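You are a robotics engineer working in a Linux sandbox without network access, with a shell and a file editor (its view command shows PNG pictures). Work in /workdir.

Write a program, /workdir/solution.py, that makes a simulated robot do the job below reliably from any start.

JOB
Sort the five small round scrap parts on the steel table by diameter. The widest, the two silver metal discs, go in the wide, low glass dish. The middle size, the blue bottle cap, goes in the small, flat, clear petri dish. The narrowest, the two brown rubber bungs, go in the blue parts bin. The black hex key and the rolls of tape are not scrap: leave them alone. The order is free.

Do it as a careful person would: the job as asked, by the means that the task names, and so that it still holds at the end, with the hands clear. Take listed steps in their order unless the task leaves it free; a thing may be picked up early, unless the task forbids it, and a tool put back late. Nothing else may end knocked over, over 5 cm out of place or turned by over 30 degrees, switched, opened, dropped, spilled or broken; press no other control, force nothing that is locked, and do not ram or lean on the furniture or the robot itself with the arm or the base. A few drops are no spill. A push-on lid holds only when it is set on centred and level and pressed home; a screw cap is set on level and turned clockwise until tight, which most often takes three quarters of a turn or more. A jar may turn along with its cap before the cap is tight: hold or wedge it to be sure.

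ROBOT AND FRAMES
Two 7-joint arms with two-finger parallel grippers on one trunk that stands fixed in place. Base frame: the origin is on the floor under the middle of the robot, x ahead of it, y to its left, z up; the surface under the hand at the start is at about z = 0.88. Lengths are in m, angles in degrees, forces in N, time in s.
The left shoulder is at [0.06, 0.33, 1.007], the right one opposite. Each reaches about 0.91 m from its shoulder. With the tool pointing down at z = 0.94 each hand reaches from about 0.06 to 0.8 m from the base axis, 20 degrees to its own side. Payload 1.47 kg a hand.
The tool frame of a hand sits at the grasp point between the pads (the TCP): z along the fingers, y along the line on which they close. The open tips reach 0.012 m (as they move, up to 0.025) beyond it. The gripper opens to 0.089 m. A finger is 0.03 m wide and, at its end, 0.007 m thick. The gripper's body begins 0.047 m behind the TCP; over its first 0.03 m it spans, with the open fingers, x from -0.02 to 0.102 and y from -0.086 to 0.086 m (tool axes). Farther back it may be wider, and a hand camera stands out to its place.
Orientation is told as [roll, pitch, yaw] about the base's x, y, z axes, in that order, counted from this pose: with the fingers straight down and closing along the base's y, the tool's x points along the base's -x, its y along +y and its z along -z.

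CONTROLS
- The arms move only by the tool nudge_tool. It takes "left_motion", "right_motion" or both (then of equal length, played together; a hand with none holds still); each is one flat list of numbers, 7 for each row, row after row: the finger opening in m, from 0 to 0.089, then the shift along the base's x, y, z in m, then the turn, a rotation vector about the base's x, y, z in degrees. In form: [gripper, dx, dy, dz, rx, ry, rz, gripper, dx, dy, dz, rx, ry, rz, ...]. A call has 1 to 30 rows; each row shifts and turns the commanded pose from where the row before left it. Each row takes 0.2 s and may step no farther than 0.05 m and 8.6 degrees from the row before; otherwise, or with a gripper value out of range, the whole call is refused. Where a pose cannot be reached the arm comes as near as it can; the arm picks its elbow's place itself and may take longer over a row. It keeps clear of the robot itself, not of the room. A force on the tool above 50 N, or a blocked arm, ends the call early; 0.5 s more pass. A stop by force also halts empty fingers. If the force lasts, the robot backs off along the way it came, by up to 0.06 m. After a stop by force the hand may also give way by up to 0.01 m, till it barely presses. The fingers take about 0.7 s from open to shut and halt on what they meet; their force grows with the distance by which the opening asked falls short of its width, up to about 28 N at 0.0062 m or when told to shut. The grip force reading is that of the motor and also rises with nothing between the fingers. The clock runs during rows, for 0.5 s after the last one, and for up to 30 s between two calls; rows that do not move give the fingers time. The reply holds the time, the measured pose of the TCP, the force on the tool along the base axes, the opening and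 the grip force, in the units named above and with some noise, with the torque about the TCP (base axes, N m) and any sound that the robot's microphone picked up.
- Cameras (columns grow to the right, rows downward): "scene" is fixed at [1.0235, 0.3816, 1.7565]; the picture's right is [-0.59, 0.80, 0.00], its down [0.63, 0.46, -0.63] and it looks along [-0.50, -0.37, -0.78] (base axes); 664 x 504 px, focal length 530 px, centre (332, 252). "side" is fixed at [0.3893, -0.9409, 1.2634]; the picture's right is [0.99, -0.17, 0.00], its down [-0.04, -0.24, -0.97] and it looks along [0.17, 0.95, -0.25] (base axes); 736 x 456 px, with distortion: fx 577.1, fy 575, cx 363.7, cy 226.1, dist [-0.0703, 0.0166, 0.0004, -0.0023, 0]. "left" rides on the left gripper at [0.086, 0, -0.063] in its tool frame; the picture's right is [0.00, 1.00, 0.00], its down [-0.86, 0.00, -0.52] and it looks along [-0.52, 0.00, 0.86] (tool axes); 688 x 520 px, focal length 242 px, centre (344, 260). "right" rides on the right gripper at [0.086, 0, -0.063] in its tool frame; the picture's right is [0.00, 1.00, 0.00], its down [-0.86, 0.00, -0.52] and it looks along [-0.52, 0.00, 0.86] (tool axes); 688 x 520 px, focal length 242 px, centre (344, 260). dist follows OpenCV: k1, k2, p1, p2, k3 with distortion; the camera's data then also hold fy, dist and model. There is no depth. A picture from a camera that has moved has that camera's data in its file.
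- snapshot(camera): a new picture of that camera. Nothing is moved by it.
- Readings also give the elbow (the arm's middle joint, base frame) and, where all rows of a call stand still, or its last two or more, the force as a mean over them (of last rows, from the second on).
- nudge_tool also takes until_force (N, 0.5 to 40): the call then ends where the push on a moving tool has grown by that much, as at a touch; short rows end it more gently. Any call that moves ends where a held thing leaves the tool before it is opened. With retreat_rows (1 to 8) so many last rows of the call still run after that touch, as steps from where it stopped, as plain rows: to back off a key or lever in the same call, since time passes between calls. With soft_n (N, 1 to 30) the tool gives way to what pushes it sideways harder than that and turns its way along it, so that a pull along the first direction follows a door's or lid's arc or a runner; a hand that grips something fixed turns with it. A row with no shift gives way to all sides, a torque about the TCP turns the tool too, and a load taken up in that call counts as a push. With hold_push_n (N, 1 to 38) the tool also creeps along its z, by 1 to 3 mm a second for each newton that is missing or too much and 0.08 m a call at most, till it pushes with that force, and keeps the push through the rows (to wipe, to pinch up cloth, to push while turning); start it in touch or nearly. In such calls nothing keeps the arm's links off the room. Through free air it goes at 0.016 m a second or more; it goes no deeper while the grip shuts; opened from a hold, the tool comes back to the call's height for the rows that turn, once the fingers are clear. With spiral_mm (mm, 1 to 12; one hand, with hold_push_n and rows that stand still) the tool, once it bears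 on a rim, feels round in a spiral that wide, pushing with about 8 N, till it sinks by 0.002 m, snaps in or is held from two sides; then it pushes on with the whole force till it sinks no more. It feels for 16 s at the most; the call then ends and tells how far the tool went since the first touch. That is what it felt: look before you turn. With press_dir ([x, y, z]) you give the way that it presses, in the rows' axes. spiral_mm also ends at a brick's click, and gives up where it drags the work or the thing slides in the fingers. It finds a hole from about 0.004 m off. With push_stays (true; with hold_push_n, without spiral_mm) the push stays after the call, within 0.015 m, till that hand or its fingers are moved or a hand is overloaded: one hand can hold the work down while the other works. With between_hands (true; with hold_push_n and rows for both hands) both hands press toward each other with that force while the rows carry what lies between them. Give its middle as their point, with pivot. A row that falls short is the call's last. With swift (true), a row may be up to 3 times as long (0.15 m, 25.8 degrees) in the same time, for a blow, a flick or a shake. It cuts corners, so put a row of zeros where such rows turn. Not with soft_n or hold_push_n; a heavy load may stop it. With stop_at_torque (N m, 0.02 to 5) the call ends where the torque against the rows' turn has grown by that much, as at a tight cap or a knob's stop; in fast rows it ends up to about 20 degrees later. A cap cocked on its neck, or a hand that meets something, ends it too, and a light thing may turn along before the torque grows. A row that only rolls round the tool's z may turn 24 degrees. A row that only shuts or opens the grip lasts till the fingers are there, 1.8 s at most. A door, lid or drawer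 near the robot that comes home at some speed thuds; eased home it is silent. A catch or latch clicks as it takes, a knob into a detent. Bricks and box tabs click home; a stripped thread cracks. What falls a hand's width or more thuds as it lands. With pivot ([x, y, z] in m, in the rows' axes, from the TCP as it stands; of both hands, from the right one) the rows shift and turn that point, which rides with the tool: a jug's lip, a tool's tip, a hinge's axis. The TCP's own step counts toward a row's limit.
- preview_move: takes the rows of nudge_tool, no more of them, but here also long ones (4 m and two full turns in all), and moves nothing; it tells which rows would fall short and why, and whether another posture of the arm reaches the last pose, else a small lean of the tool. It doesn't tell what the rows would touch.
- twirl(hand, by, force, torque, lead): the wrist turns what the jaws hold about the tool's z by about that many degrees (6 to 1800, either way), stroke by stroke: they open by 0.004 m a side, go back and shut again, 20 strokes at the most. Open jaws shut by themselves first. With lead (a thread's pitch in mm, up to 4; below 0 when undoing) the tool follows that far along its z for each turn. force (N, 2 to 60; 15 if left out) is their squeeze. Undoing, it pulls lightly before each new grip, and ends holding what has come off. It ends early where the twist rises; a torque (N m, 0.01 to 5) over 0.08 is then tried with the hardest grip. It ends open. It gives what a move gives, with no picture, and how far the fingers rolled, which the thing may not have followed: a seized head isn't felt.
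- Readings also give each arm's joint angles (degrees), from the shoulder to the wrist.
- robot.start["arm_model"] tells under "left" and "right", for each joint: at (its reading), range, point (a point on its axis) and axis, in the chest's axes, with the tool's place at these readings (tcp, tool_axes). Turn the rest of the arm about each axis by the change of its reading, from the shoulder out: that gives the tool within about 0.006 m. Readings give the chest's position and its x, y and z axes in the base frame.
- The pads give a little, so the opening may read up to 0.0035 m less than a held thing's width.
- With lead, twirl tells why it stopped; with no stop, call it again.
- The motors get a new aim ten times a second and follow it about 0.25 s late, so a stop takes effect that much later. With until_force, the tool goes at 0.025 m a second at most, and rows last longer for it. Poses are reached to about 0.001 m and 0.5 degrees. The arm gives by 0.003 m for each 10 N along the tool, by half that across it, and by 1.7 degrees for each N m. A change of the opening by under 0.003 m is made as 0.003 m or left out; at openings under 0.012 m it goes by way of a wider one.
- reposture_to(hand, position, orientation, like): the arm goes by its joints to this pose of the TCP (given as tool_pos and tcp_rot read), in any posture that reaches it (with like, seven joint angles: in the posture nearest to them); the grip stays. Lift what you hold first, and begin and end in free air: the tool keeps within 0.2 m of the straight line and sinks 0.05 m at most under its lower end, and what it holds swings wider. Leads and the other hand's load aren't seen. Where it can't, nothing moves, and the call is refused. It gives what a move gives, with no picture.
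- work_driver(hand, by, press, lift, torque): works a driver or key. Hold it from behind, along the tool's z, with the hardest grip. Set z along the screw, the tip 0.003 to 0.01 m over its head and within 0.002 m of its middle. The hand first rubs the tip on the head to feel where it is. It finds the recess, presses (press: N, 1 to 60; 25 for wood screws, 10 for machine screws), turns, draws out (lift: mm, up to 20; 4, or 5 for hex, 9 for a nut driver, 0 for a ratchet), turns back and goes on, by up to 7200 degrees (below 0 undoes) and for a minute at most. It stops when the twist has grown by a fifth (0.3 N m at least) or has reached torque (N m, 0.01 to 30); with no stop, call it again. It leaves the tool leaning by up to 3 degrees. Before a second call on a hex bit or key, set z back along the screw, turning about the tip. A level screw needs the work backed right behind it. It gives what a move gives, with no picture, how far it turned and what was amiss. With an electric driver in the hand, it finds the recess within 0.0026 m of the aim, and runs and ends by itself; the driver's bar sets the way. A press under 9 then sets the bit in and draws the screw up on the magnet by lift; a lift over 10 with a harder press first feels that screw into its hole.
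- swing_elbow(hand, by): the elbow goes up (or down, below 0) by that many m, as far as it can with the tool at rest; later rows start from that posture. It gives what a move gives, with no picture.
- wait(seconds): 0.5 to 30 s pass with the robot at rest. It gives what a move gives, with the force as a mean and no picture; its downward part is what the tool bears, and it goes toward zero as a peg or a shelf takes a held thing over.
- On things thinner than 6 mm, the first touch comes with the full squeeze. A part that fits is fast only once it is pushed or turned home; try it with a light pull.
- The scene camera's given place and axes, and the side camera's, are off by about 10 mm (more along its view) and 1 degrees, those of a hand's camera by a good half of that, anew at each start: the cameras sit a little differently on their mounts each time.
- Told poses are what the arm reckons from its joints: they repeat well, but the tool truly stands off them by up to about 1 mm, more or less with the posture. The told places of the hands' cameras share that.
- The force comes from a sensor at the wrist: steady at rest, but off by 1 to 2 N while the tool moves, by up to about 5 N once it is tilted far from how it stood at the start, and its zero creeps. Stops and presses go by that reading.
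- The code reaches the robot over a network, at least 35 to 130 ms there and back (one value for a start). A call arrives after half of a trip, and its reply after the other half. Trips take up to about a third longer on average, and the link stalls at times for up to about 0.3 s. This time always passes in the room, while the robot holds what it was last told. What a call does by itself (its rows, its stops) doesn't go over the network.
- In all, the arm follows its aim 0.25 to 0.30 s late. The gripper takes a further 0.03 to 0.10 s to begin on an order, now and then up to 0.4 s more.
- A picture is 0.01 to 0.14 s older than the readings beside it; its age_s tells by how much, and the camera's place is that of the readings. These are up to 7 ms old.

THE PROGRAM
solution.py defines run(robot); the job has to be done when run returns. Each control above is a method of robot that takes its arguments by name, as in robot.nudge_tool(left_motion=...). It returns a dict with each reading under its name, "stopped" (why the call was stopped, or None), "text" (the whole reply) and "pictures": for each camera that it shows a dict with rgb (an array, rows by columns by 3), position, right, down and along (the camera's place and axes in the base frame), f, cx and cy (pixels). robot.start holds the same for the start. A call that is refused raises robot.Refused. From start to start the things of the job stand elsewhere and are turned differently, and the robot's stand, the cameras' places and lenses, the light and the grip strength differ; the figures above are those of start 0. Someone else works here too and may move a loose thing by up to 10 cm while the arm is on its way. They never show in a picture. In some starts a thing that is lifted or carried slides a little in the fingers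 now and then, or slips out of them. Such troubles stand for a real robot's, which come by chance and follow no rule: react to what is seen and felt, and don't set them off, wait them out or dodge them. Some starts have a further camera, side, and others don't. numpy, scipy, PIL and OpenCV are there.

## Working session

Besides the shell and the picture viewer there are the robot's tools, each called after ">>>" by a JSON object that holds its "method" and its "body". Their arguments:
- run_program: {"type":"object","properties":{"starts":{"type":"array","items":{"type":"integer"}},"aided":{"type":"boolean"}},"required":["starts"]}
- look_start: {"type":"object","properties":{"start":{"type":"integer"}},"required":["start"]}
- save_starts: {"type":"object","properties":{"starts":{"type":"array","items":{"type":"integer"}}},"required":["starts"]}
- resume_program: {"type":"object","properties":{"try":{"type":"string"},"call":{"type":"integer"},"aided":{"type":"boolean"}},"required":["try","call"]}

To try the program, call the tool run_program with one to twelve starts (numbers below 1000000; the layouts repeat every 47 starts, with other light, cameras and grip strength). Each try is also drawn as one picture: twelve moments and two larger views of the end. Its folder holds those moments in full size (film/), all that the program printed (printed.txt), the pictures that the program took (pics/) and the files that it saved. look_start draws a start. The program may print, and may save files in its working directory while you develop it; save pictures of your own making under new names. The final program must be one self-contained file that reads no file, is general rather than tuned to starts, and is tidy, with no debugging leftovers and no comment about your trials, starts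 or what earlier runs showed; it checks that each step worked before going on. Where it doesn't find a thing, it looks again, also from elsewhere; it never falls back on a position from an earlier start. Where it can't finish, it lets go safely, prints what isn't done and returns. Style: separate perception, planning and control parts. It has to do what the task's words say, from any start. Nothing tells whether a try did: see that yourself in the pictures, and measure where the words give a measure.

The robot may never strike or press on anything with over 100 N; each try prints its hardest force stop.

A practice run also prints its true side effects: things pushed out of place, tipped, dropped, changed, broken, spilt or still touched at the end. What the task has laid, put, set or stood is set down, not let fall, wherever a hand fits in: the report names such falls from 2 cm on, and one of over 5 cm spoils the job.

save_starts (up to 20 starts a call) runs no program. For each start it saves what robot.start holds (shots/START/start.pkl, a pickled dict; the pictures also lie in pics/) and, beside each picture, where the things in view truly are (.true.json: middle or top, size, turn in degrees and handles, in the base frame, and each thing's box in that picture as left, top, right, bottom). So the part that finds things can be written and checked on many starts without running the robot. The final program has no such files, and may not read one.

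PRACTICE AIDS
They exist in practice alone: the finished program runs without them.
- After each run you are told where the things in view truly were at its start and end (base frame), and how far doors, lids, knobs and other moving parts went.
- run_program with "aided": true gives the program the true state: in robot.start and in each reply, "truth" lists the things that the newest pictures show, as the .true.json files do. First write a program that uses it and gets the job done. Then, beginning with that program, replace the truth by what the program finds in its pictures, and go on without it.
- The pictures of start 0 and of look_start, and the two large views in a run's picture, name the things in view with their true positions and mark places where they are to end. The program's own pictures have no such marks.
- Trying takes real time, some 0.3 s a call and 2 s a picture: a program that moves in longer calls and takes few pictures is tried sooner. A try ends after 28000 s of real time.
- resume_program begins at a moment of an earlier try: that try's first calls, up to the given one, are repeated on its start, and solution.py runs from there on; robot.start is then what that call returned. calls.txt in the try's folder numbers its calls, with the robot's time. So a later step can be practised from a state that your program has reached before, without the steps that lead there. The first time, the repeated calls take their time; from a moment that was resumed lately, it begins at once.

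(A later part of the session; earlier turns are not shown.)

```bash
cd /workdir/dev; sed -n 1,340p src/20_planning.py
```

```text
# ======================================================================================
# Planning
# ======================================================================================
#
# A tool pose is (x, y, z, roll, pitch, lean). Roll turns the camera's side away from the line
# from the shoulder, pitch tips the fingers toward the camera's side, lean tips them sideways.

X, Y, Z, ROLL, PITCH, LEAN = range(6)
FINGERS_DOWN = np.diag([1.0, -1.0, -1.0])
WRIST_BACK, WRIST_OFFSET = 0.247, 0.076   # from the TCP to the wrist's centre
WRIST_REACH = 0.6445                      # from the shoulder to there, with the elbow still bent
MIN_ELBOW = 34 * DEG
JOINT_MARGIN = 8 * DEG
MAX_ROLL = 155 * DEG

TOUCH_MARGIN, TOUCH_COMFORT = 0.003, 0.014    # hand to things, on a slow approach
LINK_MARGIN, LINK_COMFORT = 0.008, 0.035      # arm to things
TRAVEL_MARGIN, TRAVEL_COMFORT = 0.012, 0.030  # hand to things, on the way
SWING_MARGIN = 0.03                           # hand to things, while the elbow swings
LAST_STRETCH = 0.015                          # every approach ends with this much straight down
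BLOCKED = 100.0                               # costs from here on mean "can't be done"


def tightness(clearance, margin, comfort):
    """Cost of a clearance: none when it is comfortable, BLOCKED when it is under the margin."""
    short = np.maximum(comfort - clearance, 0) / (comfort - margin)
    return np.where(short > 1, BLOCKED + 10 * short, 3 * short ** 2)


class Arm:
    """Kinematics and body of one arm. Joint angles and poses come in batches."""

    def __init__(self, start, side):
        model, chest = start["arm_model"][side], np.array(start["chest axes"]).T
        origin = np.array(start["chest position"])
        self.side, self.mirror = side, 1 if side == "left" else -1
        self.limits = np.radians(model["range"])
        self.points = np.array(model["point"]) @ chest.T + origin
        self.axes = np.array(model["axis"]) @ chest.T
        self.axes /= np.linalg.norm(self.axes, axis=1, keepdims=True)
        turn, shift = (frame[0] for frame in self.frames(-np.radians([model["at"]])))
        self.points = np.einsum("jab,jb->ja", turn, self.points) + shift
        self.axes = np.einsum("jab,jb->ja", turn, self.axes)
        self.tcp = turn[6] @ (chest @ model["tcp"] + origin) + shift[6]
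        self.tcp_axes = Rotation.from_matrix(turn[6] @ chest @ np.array(model["tool_axes"]).T).as_matrix()
        self.shoulder = self.points[0]
        links = [(joint, *sphere) for joint, a, b, radius in LINKS for sphere in chain(a, b, radius, 0.035)]
        self.link_joints = np.array([link[0] for link in links])
        self.link_spheres = np.array([link[1:] for link in links]) * [1, self.mirror, 1, 1] + [*self.shoulder, 0]

    def frames(self, q):
        """Rotation and shift of everything beyond each joint."""
        turns, shifts = np.empty((len(q), 7, 3, 3)), np.empty((len(q), 7, 3))
        turn, shift = np.eye(3), np.zeros(3)
        for j, (axis, point) in enumerate(zip(self.axes, self.points)):
            cross, angle = np.cross(np.eye(3), axis), q[:, j, None, None]
            step = np.eye(3) + np.sin(angle) * cross + (1 - np.cos(angle)) * (cross @ cross)
            shift = shift + (turn @ (point - step @ point)[..., None])[..., 0]
            turn = turn @ step
            turns[:, j], shifts[:, j] = turn, shift
        return turns, shifts

    def tool(self, q):
        """TCP, tool axes and Jacobian."""
        turns, shifts = self.frames(q)
        position = turns[:, 6] @ self.tcp + shifts[:, 6]
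        axes = np.einsum("njab,jb->nja", turns, self.axes)
        points = np.einsum("njab,jb->nja", turns, self.points) + shifts
        jacobian = np.concatenate([np.cross(axes, position[:, None] - points), axes], 2).transpose(0, 2, 1)
        return position, turns[:, 6] @ self.tcp_axes, jacobian

    def links(self, q):
        """The links as spheres."""
        turns, shifts = (frame[:, self.link_joints] for frame in self.frames(q))
        centres = np.einsum("nsab,sb->nsa", turns, self.link_spheres[:, :3]) + shifts
        return np.concatenate([centres, np.broadcast_to(self.link_spheres[:, 3:], centres.shape[:2] + (1,))], 2)

    def elbow(self, q):
        turns, shifts = self.frames(q)
        return turns[:, 3] @ self.points[3] + shifts[:, 3]

    def bearing(self, position):
        return np.arctan2(position[..., Y] - self.shoulder[Y], position[..., X] - self.shoulder[X])

    def rotation(self, pose):
        angles = np.stack([self.bearing(pose) + pose[..., ROLL], -pose[..., PITCH], pose[..., LEAN]], -1)
        matrices = Rotation.from_euler("ZYX", angles.reshape(-1, 3)).as_matrix() @ FINGERS_DOWN
        return matrices.reshape(pose.shape[:-1] + (3, 3))

    def pose(self, position, rotation, q):
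        yaw, pitch, lean = Rotation.from_matrix(rotation @ FINGERS_DOWN).as_euler("ZYX")
        last_joint = self.mirror * q[6]
        return np.array([*position, last_joint + wrap(yaw - self.bearing(position) - last_joint), -pitch, lean])

    def stretch(self, pose):
        """The least distance from the shoulder at which the wrist can hold these poses."""
        along = self.rotation(pose)[..., 2]
        offset = self.shoulder - pose[..., :3] + WRIST_BACK * along
        axial = np.sum(offset * along, -1)
        return np.hypot(axial, np.linalg.norm(offset - axial[..., None] * along, axis=-1) - WRIST_OFFSET)

    def pulled_in(self, pose):
        """The pose, drawn toward the shoulder until it is in easy reach."""
        pose = pose.copy()
        inward = (self.shoulder - pose[:3])[:2] / np.linalg.norm((self.shoulder - pose[:3])[:2])
        for _ in range(4):
            wrist = pose[:3] - WRIST_BACK * self.rotation(pose)[:, 2]
            room = (self.shoulder - wrist)[:2] @ inward - 0.2
            pose[:2] += inward * max(min(1.1 * (self.stretch(pose) - WRIST_REACH + 0.015), room), 0)
        return pose

    def solve(self, q, pose, rounds):
        """Joint angles for poses by the least joint motion from q, and how far they miss."""
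        rotation = self.rotation(pose)
        for remaining in range(rounds, -1, -1):
            position, axes, jacobian = self.tool(q)
            turn = Rotation.from_matrix(rotation @ axes.transpose(0, 2, 1)).as_rotvec()
            error = np.concatenate([pose[..., :3] - position, turn], 1)
            if remaining:
                gram = jacobian @ jacobian.transpose(0, 2, 1) + 2e-5 * np.eye(6)
                step = (jacobian.transpose(0, 2, 1) @ np.linalg.solve(gram, error[..., None]))[..., 0]
                q = q + step * np.minimum(1, 0.3 / (np.abs(step).max(1, keepdims=True) + 1e-9))
                q[:, 3] = np.maximum(q[:, 3], MIN_ELBOW - 5 * DEG)
        return q, np.linalg.norm(error, axis=1)

    def follow(self, q, paths):
        """The postures the arm takes by itself along paths of poses, and where it can't follow."""
        postures, failed = [], []
        for poses in paths.transpose(1, 0, 2):
            q, miss = self.solve(q, poses, 3)
            postures.append(q)
            failed.append((miss > 0.003) | self.strained(q))
        return np.stack(postures, 1), np.stack(failed, 1)

    def swings(self, q, pose, direction):
        """The postures, step by step, as the elbow swings round with the tool at rest, and where it can't."""
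        postures, failed = [], []
        heading = np.linalg.svd(self.tool(q)[2])[2][:, -1] * direction[:, None]
        for _ in range(12):
            free = np.linalg.svd(self.tool(q)[2])[2][:, -1]
            heading = free * np.sign(np.sum(free * heading, axis=1, keepdims=True))
            q, miss = self.solve(q + 0.32 * heading, pose, 2)
            postures.append(q)
            failed.append((miss > 0.003) | self.strained(q))
        return np.stack(postures, 1), np.stack(failed, 1)

    def strained(self, q):
        room = np.minimum(q - self.limits[:, 0], self.limits[:, 1] - q).min(1)
        return (room < JOINT_MARGIN) | (q[:, 3] < MIN_ELBOW)

    def postures(self, pose, swivel):
        """Postures for poses, with the elbow swung out of the upright plane by about `swivel`."""
        bend = np.arccos(np.clip(self.stretch(pose) / 0.649, 0, 1))
        q = np.stack([-self.mirror * self.bearing(pose), 1.2 - bend, swivel, 0.4 + 2 * bend, -swivel,
                      np.full(len(pose), 1.0), self.mirror * pose[:, ROLL]], 1)
        return self.solve(q, pose, 18)[0]


class Obstacles:
    """What one arm has to keep clear of."""

    def __init__(self, things, clutter, robot_spheres):
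        self.things, self.clutter, self.robot_spheres = things, clutter, robot_spheres
        self.robot = cKDTree(robot_spheres[:, :3])
        self.robot_radii = np.append(robot_spheres[:, 3], 0.0)

    def without(self, *things):
        return Obstacles([thing for thing in self.things if thing not in things], self.clutter, self.robot_spheres)

    def clearance(self, spheres, table=True):
        """The least gap between any obstacle and each set of spheres."""
        points, radii = spheres[..., :3].reshape(-1, 3), spheres[..., 3].ravel()
        distance = self.clutter.distance(points)
        if table:
            distance = np.minimum(distance, points[:, Z] - TABLE)
        for thing in self.things:
            near = np.flatnonzero(points[:, Z] - radii < thing.floor + height_of(thing.kind) + 0.06)
            near = near[np.abs(points[near, :2] - thing.xy).max(1) - radii[near] < radius_of(thing.kind) + 0.05]
            distance[near] = np.minimum(distance[near], thing.distance(points[near]))
        large = np.flatnonzero(radii > 0.02)
        gap, index = self.robot.query(points[large], distance_upper_bound=0.2)
        distance[large] = np.minimum(distance[large], gap - self.robot_radii[index] - 0.02)
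        return (distance - radii).reshape(spheres.shape[:-1]).min(-1)


@dataclass
class Load:
    """A part as it sits in the fingers, in the tool frame."""
    kind: str
    centre: np.ndarray
    axis: np.ndarray
    width: float
    pitch: float

    def spheres(self):
        across = np.linalg.svd(self.axis[None])[2][1:]
        spheres = []
        for radius, height in RINGS[self.kind][::2 if self.kind == "disc" else 1]:
            level = np.clip(height, 0.004, height_of(self.kind) - 0.004) - height_of(self.kind) / 2
            for angle in np.arange(10) * np.pi / 5:
                rim = (radius - 0.004) * (np.cos(angle) * across[0] + np.sin(angle) * across[1])
                spheres.append((*(self.centre + level * self.axis + rim), 0.005))
        return np.array(spheres)


@dataclass
class Goal:
    """A pose for the tool, the way in from the hover above it, and a posture that suits both."""
    final: np.ndarray
    hover: np.ndarray
    gap: float
    cost: float
    drop: float = 0.0
    posture: np.ndarray = None   # at the hover
    entry_cost: float = 0.0      # the share of the cost that is due to the way in

    def approach(self):
        """The corners of the way from the hover to the final pose."""
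        above = self.final + min(LAST_STRETCH, self.hover[Z] - self.final[Z]) * np.eye(6)[Z]
        return np.array([self.hover, above, self.final])

    def shifted(self, xy):
        shift = np.array([*xy, 0, 0, 0, 0])
        return replace(self, final=self.final + shift, hover=self.hover + shift)


@dataclass
class Route:
    """Poses to pass through on the way to a goal's hover, perhaps with a swing of the elbow between."""
    goal: Goal
    cost: float
    before: np.ndarray
    swing: np.ndarray = ()   # postures for the last pose of `before`
    after: np.ndarray = ()


def path_progress(corners):
    """Distance along a path of poses, with turns counted by how far they move the hand."""
    steps = np.linalg.norm(np.diff(corners, axis=0) * [1, 1, 1, 0.12, 0.2, 0.2], axis=1)
    return np.concatenate([[0], np.cumsum(steps + 1e-9)])


def resample(corners, count):
    progress = path_progress(corners)
    return np.stack([np.interp(np.linspace(0, progress[-1], count), progress, c) for c in corners.T], 1)


# How each upright part is taken: its width there, and the heights of the fingertips and of the grip.
GRIPS = {"disc": (0.024, 0.0085, 0.016), "cap": (0.047, 0.012, 0.019), "bung": (0.033, 0.011, 0.018)}
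RELEASE = {"disc": 0.016, "cap": 0.008, "bung": 0.012}   # how much wider the fingers open to let go
SET_TILT = {"disc": 20 * DEG, "cap": 4 * DEG, "bung": 70 * DEG}   # how far a part may lean as it is set down
PITCHES = (-35 * DEG, 64 * DEG)
# Where the bin can be held: a wall's middle, its direction, and the usable length to either side.
BIN_HOLDS = np.array([(0.073, 0, np.pi / 2, 0.088), (-0.073, 0, np.pi / 2, 0.088), (0, 0.112, 0, 0.042)])
BIN_HOLD_GAP = 0.040


class Planner:
    """Finds goals and routes for one arm among the present obstacles."""

    def __init__(self, arm, obstacles, pose, posture):
        self.arm, self.obstacles, self.pose, self.posture = arm, obstacles, pose, posture
        self.random = np.random.default_rng(0)

    # ---- clearances

    def hand_clearance(self, poses, spheres, table=True):
        return self.obstacles.clearance(carry_spheres(spheres, poses[..., :3], self.arm.rotation(poses)), table)

    def link_clearance(self, postures):
        """Clearance of the links from the obstacles, and of the hand from its own shoulder."""
        q = postures.reshape(-1, 7)
        links, upper = self.arm.links(q), self.arm.link_joints == 1
        hand = carry_spheres(np.array([(0, 0, 0, 0.05), (0, 0, -0.08, 0.08), (0.09, 0, -0.08, 0.02),
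                                       (0, 0, -0.17, 0.05), (0, 0, -0.26, 0.05)]), *self.arm.tool(q)[:2])
        gaps = np.linalg.norm(hand[:, :, None, :3] - links[:, None, upper, :3], axis=-1)
        own = (gaps - hand[:, :, None, 3] - links[:, None, upper, 3]).min((1, 2))
        return np.minimum(self.obstacles.clearance(links[:, ~upper]), own).reshape(postures.shape[:-1])

    def approach_cost(self, postures, goals, spheres, backward=False):
        """Cost of the way between hovers and final poses from these postures, and the postures at its end."""
        paths = np.array([resample(goal.approach(), 14)[::-1 if backward else 1] for goal in goals])
        postures, failed = self.arm.follow(postures, paths)
        cost = tightness(self.link_clearance(postures).min(1), LINK_MARGIN, LINK_COMFORT)
        cost += tightness(self.hand_clearance(paths, spheres, table=False).min(1), TOUCH_MARGIN, TOUCH_COMFORT)
        return cost + BLOCKED * failed.any(1), postures[:, -1]

    # ---- goals

    def search(self, realise, low, high, gap, spheres, rise, count, spreads=(0.08, 0.03)):
        """The best goals over a box of settings, by sampling and sampling again round the best.

        `realise` turns settings into final poses, costs and drops. The last setting slants the
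        way in from the vertical (0) to the tool's axis (1).
        """
        low, high = np.array(low), np.array(high)
        settings = np.clip(self.random.uniform(low - 0.05 * (high - low), high, (count, len(low))), low, high)
        for spread in (*spreads, 0):
            final, cost, drop = realise(settings)
            cost = cost + tightness(WRIST_REACH - self.arm.stretch(final), 0, 0.02) / 2
            cost += 0.1 * np.abs(final[:, ROLL] - self.pose[ROLL]) + 0.1 * final[:, ROLL] ** 2
            keep = np.argsort(cost)[:count // 3]
            touch = tightness(self.hand_clearance(final[keep], spheres, False), TOUCH_MARGIN, TOUCH_COMFORT)
            keep = keep[np.argsort(cost[keep] + touch)[:160]]
            hover, way_cost = self.hovers(final[keep], settings[keep, -1], drop[keep], spheres, rise)
            total = cost[keep] + way_cost
            order = self.varied(np.argsort(total), (settings[keep] - low) / (high - low + 1e-9), max(1.5 * spread, 0.03))
            best = keep[order]
            if spread:
                noise = self.random.normal(size=(40, len(best), len(low))) * spread * (high - low)
                noise[0] = 0
                settings = np.clip(settings[best] + noise, low, high).reshape(-1, len(low))
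                count = len(settings)
        goals = [Goal(final[i], hover[k], gap, cost[i], drop[i]) for i, k in zip(best, order) if total[k] < BLOCKED]
        return self.with_postures(goals, spheres)

    @staticmethod
    def varied(order, settings, spacing, count=24):
        """The first entries of `order`, leaving out those nearly alike an earlier one."""
        chosen = [order[0]]
        for index in order[1:]:
            if len(chosen) < count and np.abs(settings[index] - settings[chosen])[:, :-1].max(1).min() > spacing:
                chosen.append(index)
        return np.array(chosen)

    def hovers(self, final, slant, drop, spheres, rise):
        """The lowest free hover, at least `rise` above the floor's level, and the cost of the way down."""
        way = UP * (1 - slant[:, None]) - self.arm.rotation(final)[..., 2] * slant[:, None]
        way[:, :2] /= np.maximum(way[:, 2:], 0.4)
        heights = np.array([0, LAST_STRETCH, 0.03, 0.05, 0.07, 0.09, 0.11, 0.13, 0.15, 0.18, 0.21])
        poses = np.repeat(final[:, None], len(heights), 1)
        poses[..., :2] += way[:, None, :2] * np.maximum(heights - LAST_STRETCH, 0)[:, None]
        poses[..., Z] += heights
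        poses[..., ROLL] += wrap(self.arm.bearing(final)[:, None] - self.arm.bearing(poses))
        clearance = self.hand_clearance(poses, spheres, table=False)
        free = (heights + drop[:, None] >= rise - 1e-6) & (clearance > TRAVEL_MARGIN + 0.008)
        level, rows = free.argmax(1), np.arange(len(final))
        on_way = np.arange(len(heights)) <= level[:, None]
```

```bash
cd /workdir/dev; sed -n 340,660p src/20_planning.py
```

```text
        on_way = np.arange(len(heights)) <= level[:, None]
        cost = tightness(np.where(on_way, clearance, 1).min(1), TOUCH_MARGIN, TOUCH_COMFORT)
        cost += BLOCKED * (~free.any(1) | (self.arm.stretch(poses[rows, level]) > WRIST_REACH))
        return poses[rows, level], cost + 2 * heights[level]

    def with_postures(self, goals, spheres):
        """Those goals that the whole arm can take, each with its best posture, cheapest first."""
        if not goals:
            return []
        swivels = np.radians([0, -25, 25, -55, 55, -90, 90, -125, 125])
        many = [goal for goal in goals for _ in swivels]
        postures = self.arm.postures(np.array([goal.final for goal in many]), np.tile(swivels, len(goals)))
        cost, postures = self.approach_cost(postures, many, spheres, backward=True)
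        cost = cost.reshape(len(goals), -1) + 0.3 * swivels ** 2
        postures = postures.reshape(len(goals), -1, 7)
        goals = [replace(goal, cost=goal.cost + c.min(), posture=q[c.argmin()], entry_cost=c.min())
                 for goal, c, q in zip(goals, cost, postures)]
        return sorted((goal for goal in goals if goal.cost < BLOCKED), key=lambda goal: goal.cost)

    def grasps(self, part, pitches=PITCHES):
        """Goals for taking a part; the fingers close level and stay off its support."""
        width, tip_height, grip_height = GRIPS[part.kind]
        middle = part.centre
        if part.tilt:
            width, tip_height = 2 * radius_of(part.kind), 0.005
            if part.kind == "disc":
                middle = middle - 0.007 * part.axis
            grip_height = max(middle[Z] - part.floor, 0.015)
        lying = 0 < part.tilt < np.pi
        bearing = self.arm.bearing(middle)

        def realise(settings):
            roll, pitch = settings[:, 0], settings[:, 1] * (np.abs(settings[:, 1]) > 4 * DEG)
            sine, cosine = np.sin(np.abs(pitch)) + 1e-9, np.cos(pitch)
            # The part's axis is to halve the pad's level chord at the height of the grip.
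            rise = min(grip_height - tip_height, 0.009)
            chord = (-rise * sine / cosine + np.minimum(rise * cosine / sine, 2 * FINGER_HALF_WIDTH / cosine
                                                        - rise * sine / cosine)) / 2
            ahead = np.where(pitch < 0, -1, 1) * (FINGER_HALF_WIDTH * cosine - tip_reach(width) * sine - chord)
            final = np.zeros((len(settings), 6))
            final[:, :2] = middle[:2] + ahead[:, None] * np.stack([np.cos(bearing + roll), np.sin(bearing + roll)], 1)
            final[:, Z] = part.floor + tip_height + tip_reach(width) * cosine + FINGER_HALF_WIDTH * sine
            final[:, ROLL], final[:, PITCH] = roll + wrap(bearing - self.arm.bearing(final)), pitch
            cost = 2.5 * pitch ** 2 + 0.5 * np.abs(pitch) + self.table_cost(final, spheres, part.floor)
            if lying:
                cost += np.minimum(80 * np.sin(bearing + roll - part.yaw) ** 2, 12)
            return final, cost, np.zeros(len(settings))

        goals = []
        for extra, penalty in ((0.026, 0.0), (0.016, 1.0)):
            if not goals or goals[0].cost > 2.5:
                gap = min(width + extra, OPEN)
                spheres = hand_spheres(gap)
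                low, high = (-MAX_ROLL, pitches[0], 0), (MAX_ROLL, pitches[1], 1)
                found = self.search(realise, low, high, gap, spheres, 0.07, 1500)
                goals = sorted(goals + [replace(g, cost=g.cost + penalty) for g in found], key=lambda g: g.cost)
        return goals

    def table_cost(self, poses, spheres, floor):
        """Cost of the hand coming near the floor under it; the fingertips may come nearest."""
        heights = poses[:, Z, None] + self.arm.rotation(poses)[:, 2] @ spheres[:, :3].T - spheres[:, 3] - floor
        tips = spheres[:, 3] < 0.007
        return (tightness(heights[:, ~tips].min(1), 0.005, TOUCH_COMFORT)
                + tightness(heights[:, tips].min(1), 0.002, 0.004))

    def load(self, part, goal):
        """How a part will sit in the fingers after this grasp."""
        rotation = self.arm.rotation(goal.final)
        width = 2 * radius_of(part.kind) if part.tilt else GRIPS[part.kind][0]
        return Load(part.kind, (part.centre - goal.final[:3]) @ rotation, part.axis @ rotation, width, goal.final[PITCH])

    def places(self, load, middle, half, floor, rise, spot_cost, tilt_limit, max_drop=0.0):
        """Goals for setting a load down within `half` of `middle`, on a floor at that height."""
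        gap = load.width + RELEASE[load.kind]
        hand = hand_spheres(gap)
        spheres = np.vstack([hand, load.spheres()])

        def realise(settings):
            x, y, drop, roll, pitch, lean = settings[:, :6].T
            drop = np.maximum(drop, 0)
            final = np.stack([x, y, np.zeros_like(x), roll, pitch, lean], 1)
            rotation, bearing = self.arm.rotation(final), self.arm.bearing(final)
            final[:, Z] = floor + drop + depth_below_centre(load.kind, rotation[:, 2] @ load.axis)
            final[:, :3] -= rotation @ load.centre
            final[:, ROLL] += wrap(bearing - self.arm.bearing(final))
            tilt = np.hypot(pitch - load.pitch, lean)
            cost = spot_cost(settings[:, :2]) + 2 * (drop > 0) + 250 * drop + self.table_cost(final, hand, floor)
            return final, cost + 0.5 * tilt + 2 * (tilt / tilt_limit) ** 2 + 0.5 * pitch ** 2, drop

        lean = tilt_limit * 0.7 if tilt_limit > 30 * DEG else 0.0
        low = (*(middle - half), -max_drop / 2, -MAX_ROLL, max(load.pitch - tilt_limit, -55 * DEG), -lean, 0)
        high = (*(middle + half), max_drop, MAX_ROLL, min(load.pitch + tilt_limit, 68 * DEG), lean, 1)
        if max_drop:
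            return self.search(realise, low, high, gap, spheres, rise, 12000, (0.14, 0.1, 0.07, 0.05, 0.03, 0.02, 0.01))
        return self.search(realise, low, high, gap, spheres, rise, 3000)

    def places_in(self, load, container):
        """Goals for setting a load down in a container, well away from its walls."""
        radius = radius_of(load.kind)

        def spot_cost(xy):
            return tightness(container.inset(xy) - radius, 0.006, 0.018)

        half = 0.0 if container.kind == "petri" else radius_of(container.kind) - radius - 0.01
        return self.places(load, container.xy, half, TABLE + FLOOR,
                           max(height_of(container.kind) + 0.02, 0.07), spot_cost, SET_TILT[load.kind],
                           0.09 if container.kind == "bin" else 0.0)

    def spots(self, load, area, spot_cost):
        """Goals for setting a load down on free table among the points of `area`."""
        hull = Delaunay(area, qhull_options="QJ")

        def total_cost(xy):
            probes = np.column_stack([xy, np.full(len(xy), TABLE + 0.005), np.full(len(xy), radius_of(load.kind))])
            covered = [thing.inset(xy) > -0.01 for thing in self.obstacles.things if thing.kind in WALL]
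            return (tightness(self.obstacles.clearance(probes[:, None], table=False), 0.015, 0.07) + spot_cost(xy)
                    + BLOCKED * np.any([hull.find_simplex(xy) < 0, *covered], axis=0))

        low, high = area.min(0), area.max(0)
        return self.places(load, (low + high) / 2, (high - low) / 2, TABLE, 0.07, total_cost,
                           min(SET_TILT[load.kind], 6 * DEG))

    def standing_goals(self, poses, costs, spheres):
        """Goals for staying at one of these poses in free air."""
        costs = costs + tightness(self.hand_clearance(poses, spheres), 0.03, 0.06)
        costs += tightness(WRIST_REACH - self.arm.stretch(poses), 0, 0.03)
        goals = [Goal(poses[i], poses[i], OPEN, costs[i]) for i in np.argsort(costs)[:12] if costs[i] < BLOCKED]
        return self.with_postures(goals, spheres)

    def rests(self, toward, spheres):
        """Goals for waiting high up, on the arm's own side, with the camera on the table."""
        bearing = self.arm.mirror * np.clip(self.arm.mirror * self.arm.bearing(toward), -5 * DEG, 100 * DEG)
        options = np.array(list(itertools.product((0.39, 0.33), (0, -0.35, 0.35), (0.47, 0.53))))
        reach, turn, height = options.T
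        poses = np.column_stack([self.arm.shoulder[X] + reach * np.cos(bearing + turn),
                                 self.arm.shoulder[Y] + reach * np.sin(bearing + turn), TABLE + height,
                                 np.tile([0, 50 * DEG, 0], (len(options), 1))])
        poses[:, ROLL] = np.clip(wrap(self.arm.bearing(toward) - bearing - turn), -0.7, 0.7)
        return self.standing_goals(poses, np.abs(options - options[0]) @ [5, 2, 5], spheres)

    def views(self, xy, spheres):
        """Goals for looking closely at a place on the table, as steeply as the arm can."""
        options = itertools.product((0.17, 0.24, 0.32), np.radians([0, -60, 60, -130, 130]), np.radians([10, 30, 50]))
        distance, roll, pitch = np.array(list(options)).T
        poses = np.column_stack([np.tile([*xy, TABLE], (len(roll), 1)), roll, pitch, np.zeros(len(roll))])
        bearing = self.arm.bearing(poses)
        poses[:, :3] -= distance[:, None] * self.arm.rotation(poses)[..., 2]
        poses[:, ROLL] += wrap(bearing - self.arm.bearing(poses))
        return self.standing_goals(poses, 4 * distance + 2 * pitch + 0.2 * np.abs(roll - self.pose[ROLL]), spheres)

    # ---- sliding the bin, where it stands too far off for a hand to get down into it

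    def slide_cost(self, box, xy, yaw):
        """Cost of the things in the way of sliding the bin to each of these places."""
        corners = np.array([(-1, -1), (1, -1), (1, 1), (-1, 1), (-1, -1)]) * BIN_HALF
        outline = np.array([sphere for a, b in zip(corners, corners[1:])
                            for sphere in chain((*a, 0.004), (*b, 0.004), 0.0, 0.02)[1:]])
        shares = np.linspace(0, 1, 9)
        places = box.xy + (xy - box.xy)[:, None] * shares[:, None]
        places = np.concatenate([places, np.full((*places.shape[:2], 1), TABLE)], -1)
        turns = rotation_z((box.yaw + np.outer(wrap(yaw - box.yaw), shares)).ravel()).reshape(len(xy), -1, 3, 3)
        others = self.obstacles.without(box, *box.contents(self.obstacles.things))
        clearance = others.clearance(carry_spheres(outline, places, turns)[..., None, :], table=False)
        clearance[clearance >= clearance[:, :1] - 0.001] = 1.0
        return tightness(clearance.min((1, 2)), 0.010, 0.035)

    def bin_places(self, box, shoulders):
        """Free places for the bin from which an arm can get down into it, the nearest and best first."""
        settings = self.random.uniform((-0.17, -0.17, -50 * DEG), (0.17, 0.17, 50 * DEG), (30000, 3))
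        xy, yaw = box.xy + settings[:, :2], box.yaw + settings[:, 2]
        offset = xy[:, None] - shoulders[:, :2]
        crosswise = np.cos(np.arctan2(offset[..., Y], offset[..., X]) - yaw[:, None]) ** 2
        too_far = (np.linalg.norm(offset, axis=-1) + 0.1 * crosswise).min(1) - 0.79
        cost = 70 * np.maximum(too_far, 0) + 10 * np.linalg.norm(settings[:, :2], axis=1) + np.abs(settings[:, 2])
        keep = np.concatenate([np.argsort(cost)[:1000], np.argsort(cost)[1000:9000:8]])
        cost = cost[keep] + self.slide_cost(box, xy[keep], yaw[keep])
        order = self.varied(np.argsort(cost), np.column_stack([settings[keep] * [1, 1, 0.12], cost]), 0.03, 6)
        return [replace(box, xy=xy[keep[i]], yaw=yaw[keep[i]]) for i in order if cost[i] < BLOCKED]

    def slid(self, poses, box, target, share=1.0):
        """Where poses that ride with the bin are after a share of its slide to the target."""
        turn = share * wrap(target.yaw - box.yaw)
        moved = poses.copy()
        moved[..., :2] = box.xy + share * (target.xy - box.xy) + (poses[..., :2] - box.xy) @ rotation_z(turn)[:2, :2].T
        moved[..., ROLL] += turn + wrap(self.arm.bearing(poses) - self.arm.bearing(moved))
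        return moved

    def slide_path(self, goal, box, target):
        return np.array([self.slid(goal.final, box, target, share) for share in np.linspace(0, 1, 7)])

    def bin_holds(self, box, target):
        """Goals for pinching the bin's rim so that it can be slid to the target and let go there."""
        spheres = hand_spheres(BIN_HOLD_GAP)

        def realise(settings):
            choice, along, pitch = settings[:, :3].T
            choice = np.minimum(choice.astype(int), 2 * len(BIN_HOLDS) - 1)
            x, y, direction, half = BIN_HOLDS[choice // 2].T
            local = np.stack([x + along * half * np.cos(direction), y + along * half * np.sin(direction)], 1)
            direction = direction + box.yaw + np.pi * (choice % 2)
            final = np.zeros((len(settings), 6))
            final[:, :2] = box.xy + local @ rotation_z(box.yaw)[:2, :2].T
            final[:, Z], final[:, PITCH] = TABLE + BIN_HEIGHT - 0.022, pitch
            final[:, ROLL] = wrap(direction - self.arm.bearing(final))
            final[:, :3] -= tip_reach(0.005) * self.arm.rotation(final)[..., 2]
            final[:, ROLL] = wrap(direction - self.arm.bearing(final))
            end = self.slid(final, box, target)
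            cost = pitch ** 2 + 0.5 * along ** 2 + 0.5 * (choice >= 4)
            cost += tightness(WRIST_REACH - self.arm.stretch(end), 0.005, 0.03)
            cost += BLOCKED * (np.maximum(np.abs(final[:, ROLL]), np.abs(end[:, ROLL])) > MAX_ROLL)
            return final, cost, np.zeros(len(settings))

        goals = self.search(realise, (0, -1, -50 * DEG, 0.75), (2 * len(BIN_HOLDS), 1, 70 * DEG, 1),
                            BIN_HOLD_GAP, spheres, 0.05, 3000)
        if not goals:
            return []
        paths = np.array([resample(np.vstack([goal.approach(), self.slide_path(goal, box, target),
                                              self.slid(goal.approach()[::-1], box, target)]), 30) for goal in goals])
        postures, failed = self.arm.follow(np.array([goal.posture for goal in goals]), paths)
        others = Planner(self.arm, self.obstacles.without(box), self.pose, self.posture)
        clear = np.minimum(others.link_clearance(postures), others.hand_clearance(paths, spheres)).min(1) > LINK_MARGIN
        return [goal for goal, fits in zip(goals, clear & ~failed.any(1)) if fits]

    # ---- routes

    def candidate_paths(self, hover, detours):
        """Paths from the present pose: straight, and over the top at several heights, or by random detours."""
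        paths = [np.array([self.pose, hover])]
        low, top = sorted((self.pose[Z], hover[Z]))
        for level in (top, top + 0.04, top + 0.09, top + 0.16, (low + top) / 2, low + 0.06):
            ends = [self.arm.pulled_in(np.array([*pose[:2], level, *pose[3:]])) if level > pose[Z] else pose
                    for pose in (self.pose, hover)]
            paths.append(np.array([self.pose, *ends, hover]))
        if not detours:
            return paths
        detoured = []
        for index in self.random.integers(1, len(paths), detours):
            path = paths[index]
            via = path[1] + self.random.uniform(0.1, 0.9) * (path[2] - path[1])
            via += self.random.normal(size=6) * (0.12, 0.12, 0.05, 0.2, 0.15, 0)
            detoured.append(np.insert(path, 2, self.arm.pulled_in(via), axis=0))
        return detoured

    def route(self, goals, spheres, entry_cost=None):
        """The best route to one of the goals, or None.

        `spheres` is the hand as it travels; `entry_cost` judges the way on from the hover, like approach_cost.
        """
        entry_cost = entry_cost or partial(self.approach_cost, spheres=spheres)
        best = None
        for first, detours in ((0, 0), (0, 25), (3, 0), (6, 0), (3, 25), (9, 0), (0, 80)):
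            options = [(goal, path) for goal in goals[first:first + 3]
                       for path in self.candidate_paths(goal.hover, detours)]
            route = options and self.best_route(options, spheres, entry_cost)
            if route and (not best or route.cost < best.cost):
                best = route
            if best and (detours or first or best.cost < goals[0].cost + 3.5):
                break
        return best

    def best_route(self, options, spheres, entry_cost):
        """The cheapest of the (goal, path) options, with a swing of the elbow on the way if that helps."""
        shares = np.linspace(0, 1, 40)
        paths = np.array([resample(corners, len(shares)) for _, corners in options])
        lengths = np.array([path_progress(corners)[-1] for _, corners in options])
        leaving = np.outer(lengths, shares) < 0.15

        def along(clearance, margin, comfort, now, leaving):
            """Cost at each sample. A tight spot in which the arm already stands may be left."""
            excused = leaving & (clearance > now - 0.003)
            return tightness(np.where(excused, np.maximum(clearance, margin + 0.002), clearance), margin, comfort)

        hand = self.hand_clearance(paths, spheres)
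        base = along(hand, TRAVEL_MARGIN, TRAVEL_COMFORT, hand[0, 0], leaving).max(1) + 1.5 * lengths
        base += [goal.cost - goal.entry_cost + 0.05 * len(corners) for goal, corners in options]
        index = np.argsort(base)[:20]
        index = index[base[index] < BLOCKED]
        if not len(index):
            return None
        links_now = self.link_clearance(self.posture[None])[0]

        def arm_costs(index, postures, poses):
            """The postures along poses, the arm's cost at each, and the cost of the last one at the goal."""
            postures, failed = self.arm.follow(postures, poses)
            cost = along(self.link_clearance(postures), LINK_MARGIN, LINK_COMFORT, links_now, leaving[index])
            goals = [options[i][0] for i in index]
            planned = np.array([goal.posture for goal in goals])
            strain = 10 * np.sum((self.arm.elbow(postures[:, -1]) - self.arm.elbow(planned)) ** 2, axis=1)
            entry = entry_cost(postures[:, -1], goals)[0]
            return postures, cost + BLOCKED * (failed & ~leaving[index]), entry + strain

        postures, way_cost, end_cost = arm_costs(index, np.tile(self.posture, (len(index), 1)), paths[index])
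        total = base[index] + way_cost.max(1) + end_cost
        route = Route(options[index[total.argmin()]][0], total.min(), options[index[total.argmin()]][1])
        so_far = np.maximum.accumulate(way_cost, axis=1)
        stops = [(k, sample) for k in range(len(index)) for sample in (0, 8, 16, 24, 32, 39)
                 if hand[index[k], sample] > SWING_MARGIN and so_far[k, sample] < BLOCKED][:12]
        if stops and (way_cost.max(1) + end_cost)[total.argmin()] > options[0][0].entry_cost + 1.2:
            k, sample = np.repeat(np.array(stops), 2, axis=0).T
            swings, failed = self.arm.swings(postures[k, sample], paths[index[k], sample], np.tile([-1, 1], len(stops)))
            swing_cost = tightness(self.link_clearance(swings), min(2 * LINK_MARGIN, links_now), LINK_COMFORT)
            swing_cost = np.maximum.accumulate(swing_cost + BLOCKED * failed, axis=1)
            row, step = np.nonzero((swing_cost < BLOCKED) & (np.arange(swings.shape[1]) % 2 == 1))
            k, sample = k[row], sample[row]
            if len(row):
                rest = paths[index[k][:, None], np.maximum(np.arange(len(shares)), sample[:, None])]
                _, way_cost, end_cost = arm_costs(index[k], swings[row, step], rest)
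                way_cost = np.max([way_cost.max(1), so_far[k, sample], swing_cost[row, step]], axis=0)
                total = base[index[k]] + way_cost + end_cost + 0.6 + 0.03 * step
                best = total.argmin()
                if total[best] < route.cost:
                    (goal, corners), pose = options[index[k[best]]], rest[best, 0]
                    passed = path_progress(corners) < lengths[index[k[best]]] * shares[sample[best]]
                    route = Route(goal, total[best], np.vstack([corners[passed], pose]),
                                  swings[row[best], :step[best] + 1], np.vstack([pose, corners[~passed]]))
        return route if route.cost < BLOCKED else None
```

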